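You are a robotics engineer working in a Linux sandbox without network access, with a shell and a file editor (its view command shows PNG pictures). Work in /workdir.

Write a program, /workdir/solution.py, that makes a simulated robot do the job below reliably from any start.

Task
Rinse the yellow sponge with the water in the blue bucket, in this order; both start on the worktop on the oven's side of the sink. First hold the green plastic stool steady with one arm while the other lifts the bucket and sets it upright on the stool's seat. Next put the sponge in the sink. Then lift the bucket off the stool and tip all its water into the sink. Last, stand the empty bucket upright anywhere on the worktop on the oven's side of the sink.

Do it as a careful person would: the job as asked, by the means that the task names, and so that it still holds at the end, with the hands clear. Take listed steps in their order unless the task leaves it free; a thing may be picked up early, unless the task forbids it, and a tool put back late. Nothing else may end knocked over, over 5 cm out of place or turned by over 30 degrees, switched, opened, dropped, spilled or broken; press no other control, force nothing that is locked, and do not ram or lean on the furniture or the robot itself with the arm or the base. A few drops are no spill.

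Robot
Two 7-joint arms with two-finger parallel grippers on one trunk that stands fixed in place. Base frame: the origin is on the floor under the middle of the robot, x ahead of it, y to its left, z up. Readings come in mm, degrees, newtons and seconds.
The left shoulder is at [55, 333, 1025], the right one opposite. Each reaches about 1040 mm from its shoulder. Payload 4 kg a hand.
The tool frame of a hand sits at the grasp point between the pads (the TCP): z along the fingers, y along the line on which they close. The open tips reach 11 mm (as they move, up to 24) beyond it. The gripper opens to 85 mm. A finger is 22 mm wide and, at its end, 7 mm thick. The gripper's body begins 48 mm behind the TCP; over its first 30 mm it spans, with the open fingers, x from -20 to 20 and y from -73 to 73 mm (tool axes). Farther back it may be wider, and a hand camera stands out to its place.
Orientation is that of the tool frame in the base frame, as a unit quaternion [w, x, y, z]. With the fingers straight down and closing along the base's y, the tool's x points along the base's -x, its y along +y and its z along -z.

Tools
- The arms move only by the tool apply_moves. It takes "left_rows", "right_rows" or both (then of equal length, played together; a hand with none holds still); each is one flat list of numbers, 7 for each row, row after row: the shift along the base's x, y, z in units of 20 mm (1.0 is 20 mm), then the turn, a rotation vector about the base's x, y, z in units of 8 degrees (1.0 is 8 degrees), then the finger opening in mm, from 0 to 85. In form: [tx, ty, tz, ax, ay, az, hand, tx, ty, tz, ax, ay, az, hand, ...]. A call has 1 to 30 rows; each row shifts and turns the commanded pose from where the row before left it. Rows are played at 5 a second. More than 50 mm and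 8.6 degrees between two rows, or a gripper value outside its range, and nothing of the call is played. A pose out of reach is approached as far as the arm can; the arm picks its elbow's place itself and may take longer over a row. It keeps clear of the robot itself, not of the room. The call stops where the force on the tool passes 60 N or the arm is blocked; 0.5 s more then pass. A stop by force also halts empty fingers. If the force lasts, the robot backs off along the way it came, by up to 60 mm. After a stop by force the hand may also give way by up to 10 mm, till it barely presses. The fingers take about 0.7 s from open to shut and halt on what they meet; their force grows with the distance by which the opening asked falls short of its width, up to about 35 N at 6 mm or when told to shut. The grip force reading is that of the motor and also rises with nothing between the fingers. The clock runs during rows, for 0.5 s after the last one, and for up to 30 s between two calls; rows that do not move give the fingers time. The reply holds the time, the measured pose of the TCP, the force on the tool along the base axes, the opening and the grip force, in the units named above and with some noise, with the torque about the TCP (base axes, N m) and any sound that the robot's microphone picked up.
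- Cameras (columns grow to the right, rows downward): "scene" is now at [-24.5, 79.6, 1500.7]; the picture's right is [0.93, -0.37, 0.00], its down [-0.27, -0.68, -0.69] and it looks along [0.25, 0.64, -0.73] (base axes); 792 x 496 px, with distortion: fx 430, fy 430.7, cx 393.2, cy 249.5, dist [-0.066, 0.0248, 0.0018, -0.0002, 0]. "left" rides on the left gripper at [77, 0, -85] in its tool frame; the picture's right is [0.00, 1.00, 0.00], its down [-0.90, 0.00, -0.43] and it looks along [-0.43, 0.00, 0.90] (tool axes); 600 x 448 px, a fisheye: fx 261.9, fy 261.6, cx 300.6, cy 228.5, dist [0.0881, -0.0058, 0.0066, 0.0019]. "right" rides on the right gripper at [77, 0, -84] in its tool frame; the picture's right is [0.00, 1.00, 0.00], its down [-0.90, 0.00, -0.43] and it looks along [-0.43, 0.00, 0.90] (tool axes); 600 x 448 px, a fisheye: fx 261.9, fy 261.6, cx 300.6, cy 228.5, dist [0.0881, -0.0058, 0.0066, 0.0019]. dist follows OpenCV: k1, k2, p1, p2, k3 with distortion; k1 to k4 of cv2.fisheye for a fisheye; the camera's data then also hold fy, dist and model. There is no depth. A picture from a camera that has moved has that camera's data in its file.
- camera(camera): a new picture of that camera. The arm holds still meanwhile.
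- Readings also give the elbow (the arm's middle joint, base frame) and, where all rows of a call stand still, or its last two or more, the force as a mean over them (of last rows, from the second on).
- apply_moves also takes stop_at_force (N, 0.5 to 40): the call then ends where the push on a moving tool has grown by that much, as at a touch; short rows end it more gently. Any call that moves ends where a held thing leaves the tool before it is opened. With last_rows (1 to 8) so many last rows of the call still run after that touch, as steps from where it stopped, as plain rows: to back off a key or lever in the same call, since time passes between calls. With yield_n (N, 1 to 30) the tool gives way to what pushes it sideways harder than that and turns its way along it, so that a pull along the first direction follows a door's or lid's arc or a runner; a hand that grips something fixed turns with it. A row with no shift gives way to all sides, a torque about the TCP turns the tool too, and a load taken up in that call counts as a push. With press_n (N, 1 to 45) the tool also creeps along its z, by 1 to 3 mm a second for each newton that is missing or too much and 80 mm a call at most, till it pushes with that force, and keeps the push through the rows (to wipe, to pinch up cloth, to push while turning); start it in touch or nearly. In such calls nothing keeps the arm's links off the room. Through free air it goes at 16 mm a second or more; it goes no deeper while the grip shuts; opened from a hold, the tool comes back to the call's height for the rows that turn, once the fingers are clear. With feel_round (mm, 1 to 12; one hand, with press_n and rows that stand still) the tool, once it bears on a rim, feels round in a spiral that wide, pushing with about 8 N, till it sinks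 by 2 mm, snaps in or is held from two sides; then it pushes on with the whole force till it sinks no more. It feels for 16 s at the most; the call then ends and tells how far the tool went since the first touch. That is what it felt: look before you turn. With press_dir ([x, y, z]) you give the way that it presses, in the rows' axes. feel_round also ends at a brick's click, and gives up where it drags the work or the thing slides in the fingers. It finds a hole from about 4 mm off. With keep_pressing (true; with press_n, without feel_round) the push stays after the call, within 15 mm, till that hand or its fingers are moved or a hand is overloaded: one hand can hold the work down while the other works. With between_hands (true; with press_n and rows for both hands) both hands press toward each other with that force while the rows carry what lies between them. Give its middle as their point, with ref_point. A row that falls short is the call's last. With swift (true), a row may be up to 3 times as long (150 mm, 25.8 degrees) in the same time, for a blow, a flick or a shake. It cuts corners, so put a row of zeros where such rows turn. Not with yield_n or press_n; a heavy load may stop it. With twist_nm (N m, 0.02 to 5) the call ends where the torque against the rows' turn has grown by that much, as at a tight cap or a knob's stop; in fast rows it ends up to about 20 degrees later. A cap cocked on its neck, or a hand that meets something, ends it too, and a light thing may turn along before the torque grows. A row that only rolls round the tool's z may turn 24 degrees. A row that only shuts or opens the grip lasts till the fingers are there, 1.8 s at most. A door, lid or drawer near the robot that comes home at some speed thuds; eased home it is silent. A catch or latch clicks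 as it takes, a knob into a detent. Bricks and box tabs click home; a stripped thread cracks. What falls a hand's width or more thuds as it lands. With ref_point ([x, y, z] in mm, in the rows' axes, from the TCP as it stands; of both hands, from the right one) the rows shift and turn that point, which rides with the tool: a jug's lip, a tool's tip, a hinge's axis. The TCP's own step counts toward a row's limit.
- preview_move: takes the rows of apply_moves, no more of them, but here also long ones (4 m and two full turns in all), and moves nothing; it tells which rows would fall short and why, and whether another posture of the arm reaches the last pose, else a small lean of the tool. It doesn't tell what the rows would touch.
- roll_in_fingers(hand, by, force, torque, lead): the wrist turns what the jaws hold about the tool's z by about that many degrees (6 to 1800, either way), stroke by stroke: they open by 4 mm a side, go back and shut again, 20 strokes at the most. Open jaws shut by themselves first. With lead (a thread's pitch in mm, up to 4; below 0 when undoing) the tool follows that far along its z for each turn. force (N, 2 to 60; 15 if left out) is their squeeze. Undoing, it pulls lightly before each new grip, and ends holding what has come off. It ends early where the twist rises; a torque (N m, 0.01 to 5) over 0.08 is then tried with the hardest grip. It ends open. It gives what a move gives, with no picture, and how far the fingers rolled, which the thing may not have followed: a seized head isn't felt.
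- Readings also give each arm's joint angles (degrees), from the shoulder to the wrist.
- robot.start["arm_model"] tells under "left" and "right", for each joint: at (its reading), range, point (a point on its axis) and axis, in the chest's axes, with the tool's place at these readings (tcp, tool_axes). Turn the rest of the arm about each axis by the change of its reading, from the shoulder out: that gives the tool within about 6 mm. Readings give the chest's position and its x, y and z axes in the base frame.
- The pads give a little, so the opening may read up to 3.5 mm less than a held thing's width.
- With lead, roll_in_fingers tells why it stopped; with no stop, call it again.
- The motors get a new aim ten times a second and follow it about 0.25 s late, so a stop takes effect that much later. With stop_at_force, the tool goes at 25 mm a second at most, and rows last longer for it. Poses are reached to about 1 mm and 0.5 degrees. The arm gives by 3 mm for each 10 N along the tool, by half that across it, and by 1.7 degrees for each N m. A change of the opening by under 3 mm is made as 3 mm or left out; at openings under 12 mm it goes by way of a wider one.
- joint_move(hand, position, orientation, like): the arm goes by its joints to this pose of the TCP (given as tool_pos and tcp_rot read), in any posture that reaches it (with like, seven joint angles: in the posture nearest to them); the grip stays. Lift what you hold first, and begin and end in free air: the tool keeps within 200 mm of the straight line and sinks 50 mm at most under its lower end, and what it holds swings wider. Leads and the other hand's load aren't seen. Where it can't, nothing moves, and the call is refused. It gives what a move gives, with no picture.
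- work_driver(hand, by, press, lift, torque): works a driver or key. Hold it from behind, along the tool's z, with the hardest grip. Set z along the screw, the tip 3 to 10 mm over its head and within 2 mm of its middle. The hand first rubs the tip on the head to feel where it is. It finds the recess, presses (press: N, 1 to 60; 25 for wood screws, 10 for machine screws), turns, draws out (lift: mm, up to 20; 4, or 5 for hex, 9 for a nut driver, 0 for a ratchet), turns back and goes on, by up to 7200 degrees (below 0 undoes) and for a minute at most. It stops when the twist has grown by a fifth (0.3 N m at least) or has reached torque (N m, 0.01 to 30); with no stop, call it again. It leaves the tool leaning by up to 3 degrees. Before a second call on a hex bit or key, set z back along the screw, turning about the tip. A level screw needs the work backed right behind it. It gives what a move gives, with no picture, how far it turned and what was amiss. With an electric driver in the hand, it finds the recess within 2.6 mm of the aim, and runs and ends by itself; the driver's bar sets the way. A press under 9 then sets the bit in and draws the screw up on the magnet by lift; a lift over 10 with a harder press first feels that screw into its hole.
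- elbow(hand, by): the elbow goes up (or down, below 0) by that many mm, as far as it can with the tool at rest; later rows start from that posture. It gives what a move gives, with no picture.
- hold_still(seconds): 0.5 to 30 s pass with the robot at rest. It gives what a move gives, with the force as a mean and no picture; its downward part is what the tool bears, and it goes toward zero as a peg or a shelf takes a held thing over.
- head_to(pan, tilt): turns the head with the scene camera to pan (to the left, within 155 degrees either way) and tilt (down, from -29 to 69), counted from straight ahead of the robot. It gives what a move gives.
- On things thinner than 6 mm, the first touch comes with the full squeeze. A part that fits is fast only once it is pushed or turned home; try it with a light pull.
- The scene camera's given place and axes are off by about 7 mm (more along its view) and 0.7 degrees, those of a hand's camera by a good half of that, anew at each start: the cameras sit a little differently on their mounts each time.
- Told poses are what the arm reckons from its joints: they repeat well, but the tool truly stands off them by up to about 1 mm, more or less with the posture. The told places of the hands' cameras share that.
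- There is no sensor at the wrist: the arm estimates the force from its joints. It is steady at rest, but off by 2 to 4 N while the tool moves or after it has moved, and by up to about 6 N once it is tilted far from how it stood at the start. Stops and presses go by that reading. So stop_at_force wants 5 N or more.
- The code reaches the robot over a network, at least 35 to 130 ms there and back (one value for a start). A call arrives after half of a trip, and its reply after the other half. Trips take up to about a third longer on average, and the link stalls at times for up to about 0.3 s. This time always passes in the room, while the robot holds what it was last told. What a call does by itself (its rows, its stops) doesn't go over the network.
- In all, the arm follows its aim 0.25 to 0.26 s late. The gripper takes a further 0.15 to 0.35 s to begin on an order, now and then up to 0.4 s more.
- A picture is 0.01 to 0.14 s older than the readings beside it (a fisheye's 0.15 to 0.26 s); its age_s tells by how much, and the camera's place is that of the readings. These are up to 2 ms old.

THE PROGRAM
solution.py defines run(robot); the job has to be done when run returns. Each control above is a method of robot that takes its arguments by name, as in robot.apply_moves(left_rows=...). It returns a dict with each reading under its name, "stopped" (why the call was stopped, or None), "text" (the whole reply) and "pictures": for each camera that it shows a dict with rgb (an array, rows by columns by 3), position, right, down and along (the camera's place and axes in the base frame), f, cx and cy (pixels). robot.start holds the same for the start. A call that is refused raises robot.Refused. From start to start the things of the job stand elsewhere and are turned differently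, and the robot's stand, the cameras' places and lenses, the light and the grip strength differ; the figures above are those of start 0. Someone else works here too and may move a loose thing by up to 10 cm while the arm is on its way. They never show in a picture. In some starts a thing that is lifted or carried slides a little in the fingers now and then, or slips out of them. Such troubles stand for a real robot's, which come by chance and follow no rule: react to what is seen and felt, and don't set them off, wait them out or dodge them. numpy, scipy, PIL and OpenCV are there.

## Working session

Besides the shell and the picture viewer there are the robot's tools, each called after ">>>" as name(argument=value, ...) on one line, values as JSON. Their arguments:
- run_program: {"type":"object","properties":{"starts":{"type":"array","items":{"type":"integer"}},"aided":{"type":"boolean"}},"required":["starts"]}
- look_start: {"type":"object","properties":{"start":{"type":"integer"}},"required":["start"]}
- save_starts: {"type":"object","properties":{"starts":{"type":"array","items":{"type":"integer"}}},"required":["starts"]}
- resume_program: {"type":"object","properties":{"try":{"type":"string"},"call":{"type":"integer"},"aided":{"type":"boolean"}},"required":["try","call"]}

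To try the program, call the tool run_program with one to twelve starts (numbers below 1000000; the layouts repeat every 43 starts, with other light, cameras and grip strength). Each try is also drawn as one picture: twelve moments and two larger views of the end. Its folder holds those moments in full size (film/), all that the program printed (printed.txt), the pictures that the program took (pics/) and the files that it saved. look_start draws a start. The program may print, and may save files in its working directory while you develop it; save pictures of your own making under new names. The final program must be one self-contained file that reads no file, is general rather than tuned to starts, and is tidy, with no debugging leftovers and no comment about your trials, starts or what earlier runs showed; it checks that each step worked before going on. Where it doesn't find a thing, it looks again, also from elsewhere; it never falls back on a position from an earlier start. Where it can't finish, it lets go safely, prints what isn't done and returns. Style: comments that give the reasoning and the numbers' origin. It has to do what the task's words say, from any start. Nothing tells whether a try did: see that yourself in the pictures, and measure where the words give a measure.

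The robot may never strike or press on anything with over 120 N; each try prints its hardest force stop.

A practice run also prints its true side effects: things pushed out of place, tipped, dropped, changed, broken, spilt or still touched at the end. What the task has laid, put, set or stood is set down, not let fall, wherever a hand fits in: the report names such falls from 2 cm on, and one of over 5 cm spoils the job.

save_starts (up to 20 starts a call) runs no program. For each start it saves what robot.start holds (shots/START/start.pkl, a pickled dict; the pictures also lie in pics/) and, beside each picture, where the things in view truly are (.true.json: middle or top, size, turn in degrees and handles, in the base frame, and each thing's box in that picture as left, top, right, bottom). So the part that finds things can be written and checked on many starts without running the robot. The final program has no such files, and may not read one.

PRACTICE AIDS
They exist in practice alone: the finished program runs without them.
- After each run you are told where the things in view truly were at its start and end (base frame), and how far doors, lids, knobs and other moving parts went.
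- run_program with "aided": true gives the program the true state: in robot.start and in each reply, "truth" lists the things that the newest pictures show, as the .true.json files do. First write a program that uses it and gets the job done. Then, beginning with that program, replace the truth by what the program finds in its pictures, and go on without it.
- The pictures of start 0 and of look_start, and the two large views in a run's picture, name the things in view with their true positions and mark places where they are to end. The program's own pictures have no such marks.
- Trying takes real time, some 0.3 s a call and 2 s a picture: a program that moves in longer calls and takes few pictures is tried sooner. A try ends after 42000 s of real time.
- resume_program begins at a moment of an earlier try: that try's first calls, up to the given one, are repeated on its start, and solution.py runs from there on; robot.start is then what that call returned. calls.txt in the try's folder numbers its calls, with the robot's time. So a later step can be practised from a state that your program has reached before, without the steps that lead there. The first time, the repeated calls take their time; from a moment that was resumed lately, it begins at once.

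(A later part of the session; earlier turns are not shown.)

```bash
cd /workdir && sed -n 1,215p src/40_plans.py
```

```text
# ----------------------------------------------------------------------------
# Plans for the steps of the job.
# ----------------------------------------------------------------------------
def stack_poses(poses):
    """A list of (positions, axes), one for each stage, as two arrays with the stages on axis 1."""
    count = max(len(np.atleast_2d(p)) for p, _ in poses)
    return (np.stack([np.broadcast_to(p, (count, 3)) for p, _ in poses], 1),
            np.stack([np.broadcast_to(R, (count, 3, 3)) for _, R in poses], 1))


Chain = namedtuple("Chain", "score arm grip strokes joins")


def find_chains(scene, arm, grips, families, joins, good=28):
    """Ways to do a stroke of each family with one grip, best first.

    joins: the stage of each stroke at which it joins the carrying. The search ends early once
    a few chains score as good.
    """
    chains = []
    for grip in grips:
        for wrist_flip in (1, -1):
            found = [((), 0.0)]
            for k, family in enumerate(families):
                strokes = family(scene, arm, grip, wrist_flip)[:6]
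                found = [(chain + (s,), way + (sweep(chain[-1].q[joins[k - 1]], s.q[joins[k]]) if k else 0))
                         for chain, way in found for s in strokes]
                if not found:
                    break
            scored = [Chain(0.7 * min(s.score for s in chain) + 0.3 * np.mean([s.score for s in chain])
                            - 0.003 * way - grip.cost, arm, grip, chain, joins) for chain, way in found]
            chains += best_first(scored)[:3]
        if sum(chain.score > good for chain in chains) >= 4:
            break
    return best_first(chains)


def best_first(options):
    return sorted(options, key=lambda option: -option.score)


def nearest_arms(point):
    return sorted(ARMS.values(), key=lambda arm: length(arm.shoulder - point))


def carry_routes(scene, chain):
    """The routes from each stroke of the chain to the next, or None."""
    mover, routes = chain.grip.carrier(scene, chain.arm), []
    stops = [stroke.q[join] for stroke, join in zip(chain.strokes, chain.joins)]
    for start, goal in zip(stops, stops[1:]):
        routes.append(find_route(mover, start, goal))
        if routes[-1] is None:
            return None
    return routes


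def routed(scene, chains, alone=False):
    """Those of the chains that have routes, each with them. alone: the other arm will make way."""
    for chain in chains[:8]:
        routes = carry_routes(scene.with_arm(other_arm(chain.arm), None) if alone else scene, chain)
        if routes:
            yield chain, routes


def chain_space(scene, chain, routes):
    """Spheres round all the space that the arm and its load will take."""
    postures = [np.linspace(a, b, int(sweep(a, b) / 150) + 2) for route in routes for a, b in zip(route, route[1:])]
    return chain.grip.carrier(scene, chain.arm).swept(np.concatenate(postures + [s.q for s in chain.strokes]))


# --- Holding the stool -------------------------------------------------------
def leg_grips(scene, arm, to=None):
    """Strokes that take a leg between the jaws, one finger through the side of the stool.

    Given a Place, they go on to draw the stool there and to leave it.
    """
    stages = [(scene.stool, back) for back in (110, 50, 0)] + [(to, back) for back in (0, 50, 110) if to]

    def shape(x):
        leg = np.minimum(x[:, 0] * 8, 7.9).astype(int)
        face, side = rot_z(leg // 2 * np.pi / 2), leg % 2 * 2 - 1
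        height, pitch = between(x[:, 1], 265, 305), between(x[:, 2], 20, 62) * DEG
        half = leg_half_width(height)
        p = apply(face, vec(half - 10, side * (half - 24), height))
        R = axes_from(apply(face, vec(-np.cos(pitch), 0, -np.sin(pitch))), either(x[:, 3:4]) * UP)
        return (*stack_poses([(place.to_base(p - back * R[..., 2]), place.axes @ R) for place, back in stages]), 0.0)

    movers = [Mover(replace(scene, stool=place), arm, 85, near={"stool": 20} if back < 100 else {})
              for place, back in stages]
    return find_strokes(shape, 4, movers, samples=3000 * len(stages), rounds=4)


def seat_presses(scene, arm):
    """Strokes that put both shut fingertips on the seat's margin, clear of the bucket to come."""
    def shape(x):
        along = (x[:, 0] * 4 % 1 * 2 - 1) * (SEAT_HALF - 22)
        side = rot_z(scene.stool.yaw + np.floor(x[:, 0] * 4) * np.pi / 2)
        tip = scene.stool.origin + apply(side, vec(SEAT_HALF - 22, along, SEAT_Z + 5))
        heading, pitch = between(x[:, 1], -4, 4), between(x[:, 2], 20, 80) * DEG
        z = vec(np.cos(heading) * np.cos(pitch), np.sin(heading) * np.cos(pitch), -np.sin(pitch))
        R = axes_from(z, either(x[:, 3:4]) * UP)
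        p = tip - 20 * z
        return (*stack_poses([(p + 30 * UP - 15 * z, R), (p, R)]), 0.05 * (SEAT_HALF - np.abs(along)))

    mover = Mover(scene, arm, 0, near={"stool": 15})
    return find_strokes(shape, 4, [mover, mover], samples=20000, rounds=8)


# --- The bucket --------------------------------------------------------------
CARRY_TILT = 30 * DEG
FULL_WEIGHT = 13.0      # N; it reads 10 to 13 with its water, 3.5 without
FAR_FOOT = np.array([2 - BASE_RADIUS, 0, 0])
FAR_LIP = np.array([-RIM_RADIUS, 0, BUCKET_HEIGHT])


class RimGrip:
    """A pinch on the bucket's wall, 27 mm under the rim.

    The bucket's frame has its origin in the middle of the base and x towards the pinch. Upright,
    a full bucket (13 N at 135 mm) would pry the jaws open. So it is rolled up on the far edge of
    its foot and carried tilted by CARRY_TILT, nearly as it hangs; the water runs only from 70
    degrees on. The hand may lean along the rim, and flip turns it by half a turn.
    """
    WALL = unit([-0.12, 0, -1])

    def __init__(self, lean, flip):
        # Pads that lie slantwise on the wall slide least. Far that way, less of them is on the wall, as the
        # palm must stay off the rim; the other way, the camera comes down beside it.
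        self.cost = np.interp(lean / DEG, [-18, 0, 18, 33, 45, 54], [13, 10, 8, 0, 11, 20])
        self.sag = np.interp(lean / DEG, [33, 54], [6, 12]) * DEG       # what the jaws give under the hanging bucket
        self.point = vec(131, 0, BUCKET_HEIGHT - np.interp(lean / DEG, [39, 54], [27, 19.5]))
        self.axes = axes_from(self.WALL, np.array([0.0, flip, 0])) @ rot_y(lean)
        self.level = apply(rot_y(CARRY_TILT), UP) @ self.axes

    def tool(self, point, at, heading, tilt, sag=0.0):
        """The tool pose that brings this point of the bucket to at; the bucket tilts by sag more than the tool."""
        return (at + apply(rot_z(heading) @ rot_y(-tilt - sag), self.point - point),
                rot_z(heading) @ rot_y(-tilt) @ self.axes)

    def load(self, spheres=BUCKET_SPHERES, sag=0.0):
        return np.c_[(spheres[:, :3] - self.point) @ rot_y(sag) @ self.axes, spheres[:, 3]]

    def poses(self, base, heading, sag=0.0, draw=0.0):
        """Over the rim, pinching, half rolled, rolled, lifted. draw: how far the foot slides towards the hand."""
        foot, slide = base + apply(rot_z(heading), FAR_FOOT), apply(rot_z(heading), vec(draw, 0, 0))
        p, R = self.tool(FAR_FOOT, foot, heading, 0.0)
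        return stack_poses([(p - 85 * apply(rot_z(heading), self.WALL), R), (p, R),
                            self.tool(FAR_FOOT, foot + slide / 2, heading, CARRY_TILT / 2, sag / 2),
                            self.tool(FAR_FOOT, foot + slide, heading, CARRY_TILT, sag),
                            self.tool(FAR_FOOT, foot + slide + (52 - sag / DEG) * UP, heading, CARRY_TILT, sag)])

    def movers(self, scene, arm):
        """Those that go with poses(); what the bucket stands on touches only its lower part."""
        bare = Mover(scene, arm, 60, without=["bucket"])
        rolling = Mover(scene, arm, 15, self.load(BUCKET_TOP), FULL_WEIGHT / 2, without=["bucket"])
        return [bare, Mover(scene, arm, 60, self.load(BUCKET_TOP), without=["bucket"]), rolling, rolling,
                self.carrier(scene, arm)]

    def standing(self, p, R):
        """Where the bucket stands upright if the tool is at this pose; the heading points at the pinch."""
        B = R @ inverse(self.axes)
        return Place(*(p - B @ self.point)[:2], np.arctan2(B[1, 0], B[0, 0]))

    def carrier(self, scene, arm):
        return Mover(scene, arm, 15, self.load(sag=self.sag), FULL_WEIGHT, without=["bucket"], level=self.level)


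RIM_GRIPS = [RimGrip(lean * DEG, flip) for lean in (33, 18, 0, 45, -18, 54) for flip in (1, -1)]


def rim_cost(from_bail):
    """The bare half of the rim holds best. The bail's grip lies within 17 degrees and its lugs at 90;
    between them the jaws would take in the wire too, and let the bucket slide when that swings."""
    return np.interp(np.abs(wrap(from_bail)) / DEG, [20, 30, 68, 78, 102, 114, 128], [90, 35, 35, 70, 70, 10, 0])


def bucket_lifts(scene, arm, grip, wrist_flip):
    """Rolling takes the hand 150 mm outwards. Where reach or room is short, the foot is drawn in to make up for it."""
    def shape(x):
        heading, draw = x[:, 0] * 2 * np.pi, 180 * np.maximum(2 * x[:, 1] - 1, 0)
        return (*grip.poses(scene.bucket.origin + scene.bucket_z * UP, heading, draw=draw),
                rim_cost(heading - scene.bucket.yaw) + 0.08 * draw)

    return find_strokes(shape, 2, grip.movers(scene, arm), wrist_flip)


def seat_landings(scene, arm, grip, wrist_flip):
    """The bucket goes on the middle of the seat, or up to 70 mm off it where the robot is in the way."""
    def shape(x):
        heading = x[:, 0] * 2 * np.pi
        shift = apply(rot_z(x[:, 1] * 2 * np.pi), vec(70 * x[:, 2] ** 2, 0, 0))
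        foot = shift + apply(rot_z(heading - scene.stool.yaw), FAR_FOOT)
        cost = 0.25 * length(shift) + 0.3 * np.maximum(np.abs(foot).max(1) - (SEAT_HALF - 40), 0)
        return (*grip.poses(scene.stool.to_base(shift) + SEAT_Z * UP, heading, grip.sag), cost)

    return find_strokes(shape, 3, grip.movers(scene, arm), wrist_flip, rounds=4)


def worktop_landings(scene, arm, grip, wrist_flip, towards=None):
    """On the bare stretch between the sink's flange and the things at the oven's end.

    The place is off the sponge, as near to the point towards as may be, and else well inside.
    """
    def shape(x):
        local = vec(between(x[:, 1], -495, -390), between(x[:, 2], -185, 40), WORKTOP_Z)
        spot = scene.kitchen.to_base(local)
        if towards is None:
            cost = 0.2 * (np.maximum(local[:, 0] + 420, 0) + np.maximum(-160 - local[:, 1], 0))
        else:
            cost = 0.15 * (length((spot - towards)[:, :2]) - length((scene.bucket.origin - towards)[:2]))
        if scene.sponge and scene.sponge_z == WORKTOP_Z:
            cost = cost + np.maximum(BASE_RADIUS + 90 - length((spot - scene.sponge.origin)[:, :2]), 0)
        return (*grip.poses(spot, x[:, 0] * 2 * np.pi, grip.sag), cost)
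```

```bash
cd /workdir && cut -c1-200 runs/031_start143/log.txt | sed -n 1,140p
```

```text
   #0 sight bucket hand True [343, 598] y0 910.0 [h265 seen 781 stray 0.00 firm 137] [h265 seen 293 stray 0.00 firm 67]
   #0 sight stool hand True [484, 100] y37 0.0 [h450 seen 697 stray 0.00 firm 106] [h450 seen 793 stray 0.00 firm 144] [h450 seen 852 stray 0.00 firm 163]
   kitchen [774, 789] -0.2 None
   bucket [343, 598] y0 stool [484, 100] y37
   #3 sight bucket hand True [337, 597] y0 910.0 [h265 seen 788 stray 0.00 firm 246]
   kitchen [771, 792] -0.0 None
   heading 5 lead 7.0
  13.7 #3 measured bucket [337, 597] y5
   #8 sight stool hand True [482, 112] y37 0.0 [h450 seen 1159 stray 0.00 firm 126]
  24.7 #8 measured stool [482, 112] y37
   PLAN hold 2s ('right', 'leg', 28, 'ease 27', 'left sc 35 rooms [40, 40] scores [40, 39] grip 1')
      REFUSED joint_move it found no way there; nothing moved
  37.8 #10  STRAYED want [-128, -40, -56, 108, 4, -48, 84] F [-0.2, -2.0, -0.6] w 85.1 q [-122, -34, -58, 108, 1, -48, 96]
  37.8 #10  NOT AT off [96, -437, 1204] 118.3 deg T [-0.04, 0.02, 0.46] stopped None | clock: 37.8 F [-0.2, -2.0, -0.6] w 85.1 q [-122, -34, -58, 108, 1, -48, 96]
  43.7 #12  STRAYED want [-133, -104, -155, 115, -1, -64, 165] F [-1.7, -0.8, -0.5] w 85.1 q [-127, -107, -150, 115, 0, -63, 155]
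  43.7 #12  NOT AT off [56, -96, 62] 23.4 deg T [0.08, -0.21, -0.04] stopped None | clock: 43.7 F [-1.7, -0.8, -0.5] w 85.1 q [-127, -107, -150, 115, 0, -63, 155]
  45.6 #13  STRAYED want [-143, -116, -169, 104, 4, -84, 169] F [-0.9, 1.4, 1.4] w 85.1 q [-134, -117, -164, 104, 0, -83, 159]
   #16 recheck stool [482, 112] y37 [h450 seen 1084 stray 0.00 firm 102]
  53.5 #17  reach 2 14 free off [0, 0, 0] F [-0.9, 0.5, -0.2] w 85.1 q [-128, -123, -157, 81, -4, -63, 148]
  55.8 #18  grip 0 F [-2.2, -0.8, -0.4] w 54.1 q [-127, -124, -157, 81, -6, -63, 150]
  55.8 #18 == hold_stool
   #25 recheck bucket [339, 598] y5 [h265 seen 671 stray 0.00 firm 97]
  73.2 #26  reach 0  free off [1, -1, -1] F [3.6, 2.0, 1.5] w 60.5 q [-99, -8, -14, 89, -26, 75, 34]
  77.1 #27  reach 1 14 free off [0, 0, 0] F [0.8, 3.1, 1.2] w 60.5 q [-96, -9, -14, 105, -28, 61, 38]
  79.3 #28  grip 0 F [3.6, 0.6, 2.9] w 9.3 q [-96, -8, -14, 104, -28, 61, 38]
  81.2 #29  reach 2  free off [0, 0, -1] F [1.5, 2.9, -4.2] w 9.9 q [-98, -17, -34, 99, -11, 62, 17]
  83.0 #30  reach 3  free off [-1, 1, 1] F [2.9, 3.0, 2.7] w 9.9 q [-110, -23, -60, 90, 2, 68, 2]
  84.4 #31  reach 4  free off [-1, 0, -1] F [2.0, 3.2, -14.8] w 7.7 q [-113, -21, -63, 79, 5, 77, 4]
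  85.6 #32  weight 11.7 F [2.3, 2.7, -11.7] w 7.7 q [-112, -21, -63, 79, 4, 77, 4]
  86.9 #33  reach 3 7 TOUCH off [0, 0, 45] F [2.9, 0.7, -13.6] w 7.7 q [-112, -21, -61, 81, 3, 76, 4]
  87.7 #34  reach 4  free off [0, 0, -1] F [3.0, 2.4, -11.7] w 7.7 q [-113, -21, -63, 79, 3, 77, 3]
Hitch: the bucket slides in the jaws.
  88.8 #35  weight 11.2 F [2.3, 2.8, -11.2] w 7.7 q [-113, -21, -62, 79, 3, 77, 3]
   carry route 2 stops, rooms min [97, 58, 65] ends [97, 58, 74] [169, 59, 75] 0s
  93.5 #37  weight 12.0 F [3.7, 2.1, -12.0] w 7.7 q [-82, 13, -50, 66, 38, 78, -7]
  96.1 #38  reach 3 7 TOUCH off [0, 0, 9] F [2.9, 1.9, -8.6] w 7.7 q [-84, 11, -48, 74, 38, 71, -10]
  97.7 #39  reach 3 18 free off [-21, 16, 10] F [3.6, 1.1, -12.3] w 7.7 q [-88, 11, -48, 74, 34, 69, -6]
 101.2 #40  reach 2 18 TOUCH off [9, -9, 27] F [2.9, 2.0, -4.7] w 7.7 q [-102, 13, -47, 72, 17, 64, 9]
 102.4 #41  weight 6.7 F [3.0, 1.6, -6.7] w 7.7 q [-102, 13, -47, 72, 18, 64, 9]
 105.4 #43  reach 2 18 free off [-28, 22, 16] F [1.4, 3.8, 3.6] w 8.0 q [-108, 17, -47, 69, 11, 65, 16]
 109.1 #44  reach 1 18 free off [0, 0, 12] F [1.3, 2.9, -2.2] w 9.0 q [-118, 28, -50, 68, 1, 65, 24]
 110.5 #45  reach 1 14 TOUCH off [1, -1, 7] F [2.4, 2.4, -4.4] w 9.0 q [-118, 28, -50, 69, 1, 64, 24]
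 111.9 #46  reach 1 14 TOUCH off [1, -1, 8] F [3.7, 0.7, -4.6] w 9.0 q [-118, 27, -49, 70, 1, 64, 24]
 116.7 #48  reach 0  free off [0, 0, -3] F [2.5, 2.0, -0.1] w 60.5 q [-113, 28, -47, 52, 2, 78, 22]
 118.5 #49 == set_bucket_down
 122.5 #51  reach 0  free off [1, 0, 0] F [-0.8, 0.0, -0.8] w 85.1 q [-123, -120, -158, 104, -5, -82, 145]
 122.5 #51 == let_go
   #54 sight bucket hand True [293, 816] y140 910.0 [h265 seen 712 stray 0.00 firm 238]
   kitchen [771, 793] -0.0 None
   heading 0 lead 7.7
 126.0 #54 measured bucket [293, 816] y0
   #59 sight stool hand True [482, 115] y38 0.0 [h450 seen 1129 stray 0.00 firm 133]
 137.6 #59 measured stool [482, 115] y38
   PLAN hold 2s ('right', 'leg', 30, 'ease 28', 'left sc 36 rooms [40, 40] scores [40, 39] grip 1')
   #69 recheck stool [483, 115] y38 [h450 seen 1174 stray 0.00 firm 139]
 170.2 #70  reach 2 14 free off [-1, 0, 0] F [-0.3, 0.9, 0.5] w 85.1 q [12, 122, -15, 81, 15, -61, -153]
 172.0 #71  grip 0 F [0.8, 0.6, -0.6] w 52.5 q [12, 122, -15, 81, 14, -62, -152]
 172.0 #71 == hold_stool
   #77 recheck bucket [294, 817] y0 [h265 seen 630 stray 0.00 firm 85]
 186.9 #78  reach 0  free off [0, 0, 0] F [1.8, 3.2, 0.5] w 60.5 q [-86, 10, 2, 70, -17, 70, 18]
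 190.8 #79  reach 1 14 free off [0, 0, 0] F [1.4, 1.2, 0.1] w 60.5 q [-85, 10, 2, 86, -19, 54, 22]
 192.8 #80  grip 0 F [6.8, 3.0, 0.2] w 9.3 q [-85, 10, 2, 86, -19, 56, 22]
 194.6 #81  reach 2  free off [0, 1, 0] F [5.2, 4.6, -1.8] w 10.9 q [-67, 7, 0, 80, 9, 60, -3]
 196.4 #82  reach 3  free off [-1, -1, 6] F [2.9, 4.5, 4.5] w 10.9 q [-50, 13, -7, 71, 36, 75, -22]
 197.9 #83  reach 4  free off [1, 0, -6] F [1.8, 0.7, -11.6] w 8.0 q [-49, 15, -7, 59, 35, 84, -16]
 199.1 #84  weight 11.4 F [3.6, 2.7, -11.4] w 7.7 q [-49, 15, -6, 59, 35, 84, -16]
 201.2 #85  reach 3 7 free off [-1, 0, 26] F [2.1, 1.8, -13.6] w 8.0 q [-50, 13, -6, 65, 34, 79, -18]
 202.2 #86  reach 4  free off [0, 0, 0] F [2.8, 3.9, -11.8] w 8.0 q [-49, 15, -6, 59, 34, 84, -16]
 202.2 #86 == lift_bucket
   carry route 6 stops, rooms min [140, 59, 40] ends [169, 59, 74] [140, 62, 55] 0s
 219.3 #92  weight 11.0 F [1.5, 2.3, -11.0] w 7.7 q [-19, 52, -32, 95, -13, 57, 162]
 221.0 #93  reach 3 7 TOUCH off [0, 0, 27] F [3.4, 1.1, -12.2] w 7.7 q [-21, 56, -35, 95, -8, 54, 160]
 224.6 #94  reach 3 18 free off [35, -66, 27] F [3.0, 2.2, -11.2] w 8.0 q [-13, 59, -36, 86, -9, 56, 153]
 226.6 #95  reach 2 18 TOUCH off [0, 0, 56] F [-0.5, 3.1, -7.7] w 8.0 q [-7, 60, -34, 80, -8, 60, 148]
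 227.7 #96  weight 10.4 F [-0.1, 2.6, -10.4] w 8.0 q [-8, 60, -34, 80, -8, 60, 148]
 230.9 #98  reach 2 18 TOUCH off [21, -38, 55] F [2.9, 1.8, -6.5] w 8.0 q [0, 63, -32, 69, -7, 67, 141]
 232.1 #99  weight 10.6 F [1.3, 4.0, -10.6] w 8.0 q [0, 63, -32, 69, -7, 67, 141]
 234.7 #101  reach 2 18 TOUCH off [36, -66, 53] F [0.9, 2.1, -9.7] w 8.0 q [5, 66, -30, 60, -6, 72, 137]
 235.9 #102  weight 10.4 F [0.7, 2.4, -10.4] w 8.0 q [5, 66, -30, 60, -6, 72, 137]
 238.4 #104  reach 2 18 TOUCH off [48, -88, 52] F [1.4, 3.1, -6.8] w 8.0 q [9, 69, -29, 52, -6, 77, 134]
 239.6 #105  weight 8.3 F [2.6, 2.7, -8.3] w 8.0 q [9, 69, -29, 52, -6, 77, 134]
 242.0 #107  reach 2 18 TOUCH off [55, -101, 53] F [2.8, 2.2, -6.5] w 8.3 q [11, 70, -29, 48, -5, 79, 132]
 243.2 #108  weight 9.9 F [2.8, 0.2, -9.9] w 8.0 q [11, 70, -29, 47, -5, 80, 132]
 245.8 #110  reach 2 18 TOUCH off [59, -107, 54] F [1.8, 1.7, -10.7] w 8.3 q [12, 71, -29, 46, -5, 80, 131]
 247.0 #111  weight 8.2 F [2.8, 0.7, -8.2] w 8.3 q [12, 71, -29, 46, -5, 80, 132]
 249.6 #113  reach 2 18 TOUCH off [61, -113, 55] F [1.7, 0.1, -8.4] w 9.0 q [12, 71, -29, 44, -5, 81, 131]
Hitch: the bucket jammed or slipped out as it was rolled upright.
 250.8 #114  weight 11.9 F [3.0, 1.8, -11.9] w 8.3 q [12, 72, -29, 44, -5, 81, 131]
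   carry route 4 stops, rooms min [136, 58, 11] ends [152, 58, 11] [136, 62, 74] 0s
 256.9 #118  weight 11.6 F [2.7, 1.5, -11.6] w 8.0 q [-20, 54, -35, 92, -7, 60, 160]
 258.4 #119  reach 3 7 TOUCH off [0, 0, 33] F [1.7, 1.3, -11.6] w 8.0 q [-20, 56, -35, 92, -7, 59, 160]
 262.7 #120  reach 3 18 free off [39, -84, 34] F [2.1, 4.5, -7.6] w 8.3 q [-10, 60, -36, 82, -8, 60, 153]
 265.4 #121  reach 2 18 TOUCH off [15, -33, 59] F [1.7, 4.2, -6.7] w 8.3 q [-1, 62, -32, 71, -6, 66, 144]
 266.6 #122  weight 6.2 F [0.6, 1.2, -6.2] w 8.3 q [-1, 62, -33, 72, -7, 66, 145]
 270.2 #124  reach 2 18 TOUCH off [40, -89, 51] F [1.6, 1.2, -7.5] w 8.3 q [10, 69, -29, 52, -4, 78, 135]
 271.5 #125  weight 7.4 F [0.5, 2.9, -7.4] w 8.3 q [10, 69, -29, 52, -4, 78, 135]
 273.7 #127  reach 2 18 TOUCH off [46, -104, 53] F [-0.2, 3.2, -5.0] w 8.0 q [12, 70, -29, 47, -4, 81, 133]
 274.9 #128  weight 7.9 F [1.7, 4.2, -7.9] w 8.0 q [12, 70, -29, 47, -4, 80, 133]
 277.3 #130  reach 2 18 TOUCH off [52, -113, 57] F [-1.0, 2.9, -4.1] w 8.0 q [14, 72, -29, 42, -4, 84, 132]
 278.5 #131  weight 7.1 F [1.0, 2.7, -7.1] w 8.0 q [14, 72, -29, 43, -4, 84, 132]
 280.9 #133  reach 2 18 TOUCH off [56, -122, 61] F [0.9, 2.4, -6.4] w 8.0 q [15, 72, -29, 40, -4, 85, 132]
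 282.1 #134  weight 8.3 F [2.5, 3.7, -8.3] w 8.0 q [15, 72, -29, 40, -4, 84, 132]
 285.4 #136  reach 2 18 free off [56, -123, 49] F [3.4, 0.4, -11.1] w 9.3 q [16, 74, -28, 38, -4, 86, 130]
 288.7 #137  reach 1 18 TOUCH off [9, -15, 73] F [3.2, 0.4, -8.0] w 11.5 q [18, 78, -24, 34, -1, 92, 126]
 289.9 #138  weight 7.8 F [3.0, 0.3, -7.8] w 11.5 q [18, 78, -24, 34, -1, 92, 126]
      #139 apply_moves STOPPED stopped in row 1 (left hand): the held thing left the tool; the commanded pose is now the measured one ['heard: thud', 'stopped in row 1 (left hand): the held thing left
 294.0 #140  reach 1 18 free off [0, 0, 50] F [2.8, 3.4, 1.6] w 0.0 q [19, 80, -23, 32, 0, 95, 125]
 296.9 #141  reach 1 14 free off [0, 1, -8] F [1.4, 1.3, 1.2] w 0.0 q [20, 86, -22, 29, 1, 92, 127]
 300.7 #143  reach 0  free off [0, 0, 1] F [0.8, 1.0, -0.9] w 60.2 q [20, 79, -23, 28, 0, 99, 123]
 302.2 #144 == set_bucket_down
 306.2 #146  reach 0  free off [1, 0, 0] F [-0.8, 1.6, -1.7] w 85.1 q [6, 117, -11, 104, 17, -78, -149]
 306.2 #146 == let_go
   #149 sight bucket hand False None 450.0 [h265 seen 109 stray 0.00 firm 5]
   #152 sight bucket head False None 450.0 [h265 seen 140 stray 0.00 firm 14]
   #155 sight bucket head False None 450.0 [h265 seen 137 stray 0.00 firm 15]
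   #158 sight bucket head False None 450.0 
   #161 sight bucket hand False None 450.0 
   #164 sight bucket head False None 450.0 
   #167 sight bucket head False None 450.0 [h265 seen 142 stray 0.00 firm 15]
   #170 sight bucket head False None 450.0 
   #173 sight bucket hand False None 450.0 [h265 seen 119 stray 0.00 firm 9]
   #176 sight bucket head False None 450.0 [h265 seen 100 stray 0.00 firm 9]
   #179 sight bucket head False None 450.0 [h265 seen 109 stray 0.00 firm 9]
   #182 sight bucket head False None 450.0 
   #191 sight bucket hand False None 450.0 
   #194 sight bucket head False None 450.0 
   #197 sight bucket head False None 450.0 
   #200 sight bucket head False None 450.0 
   #203 sight bucket hand False None 450.0 
   #206 sight bucket head False None 450.0 [h265 seen 185 stray 0.00 firm 9]
   #209 sight bucket head False None 450.0 [h265 seen 182 stray 0.00 firm 9]
   #212 sight bucket head False None 450.0 
   #215 sight bucket hand False None 450.0 
   #218 sight bucket head False None 450.0 [h265 seen 163 stray 0.00 firm 16]
   #221 sight bucket head False None 450.0 [h265 seen 183 stray 0.00 firm 16]
   #224 sight bucket head False None 450.0 
   #228 sight bucket hand False None 450.0 [h265 seen 138 stray 0.00 firm 4]
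   #231 sight bucket head False None 450.0 
   #234 sight bucket head False None 450.0 [h265 seen 162 stray 0.00 firm 10]
   #237 sight bucket head False None 450.0 
```

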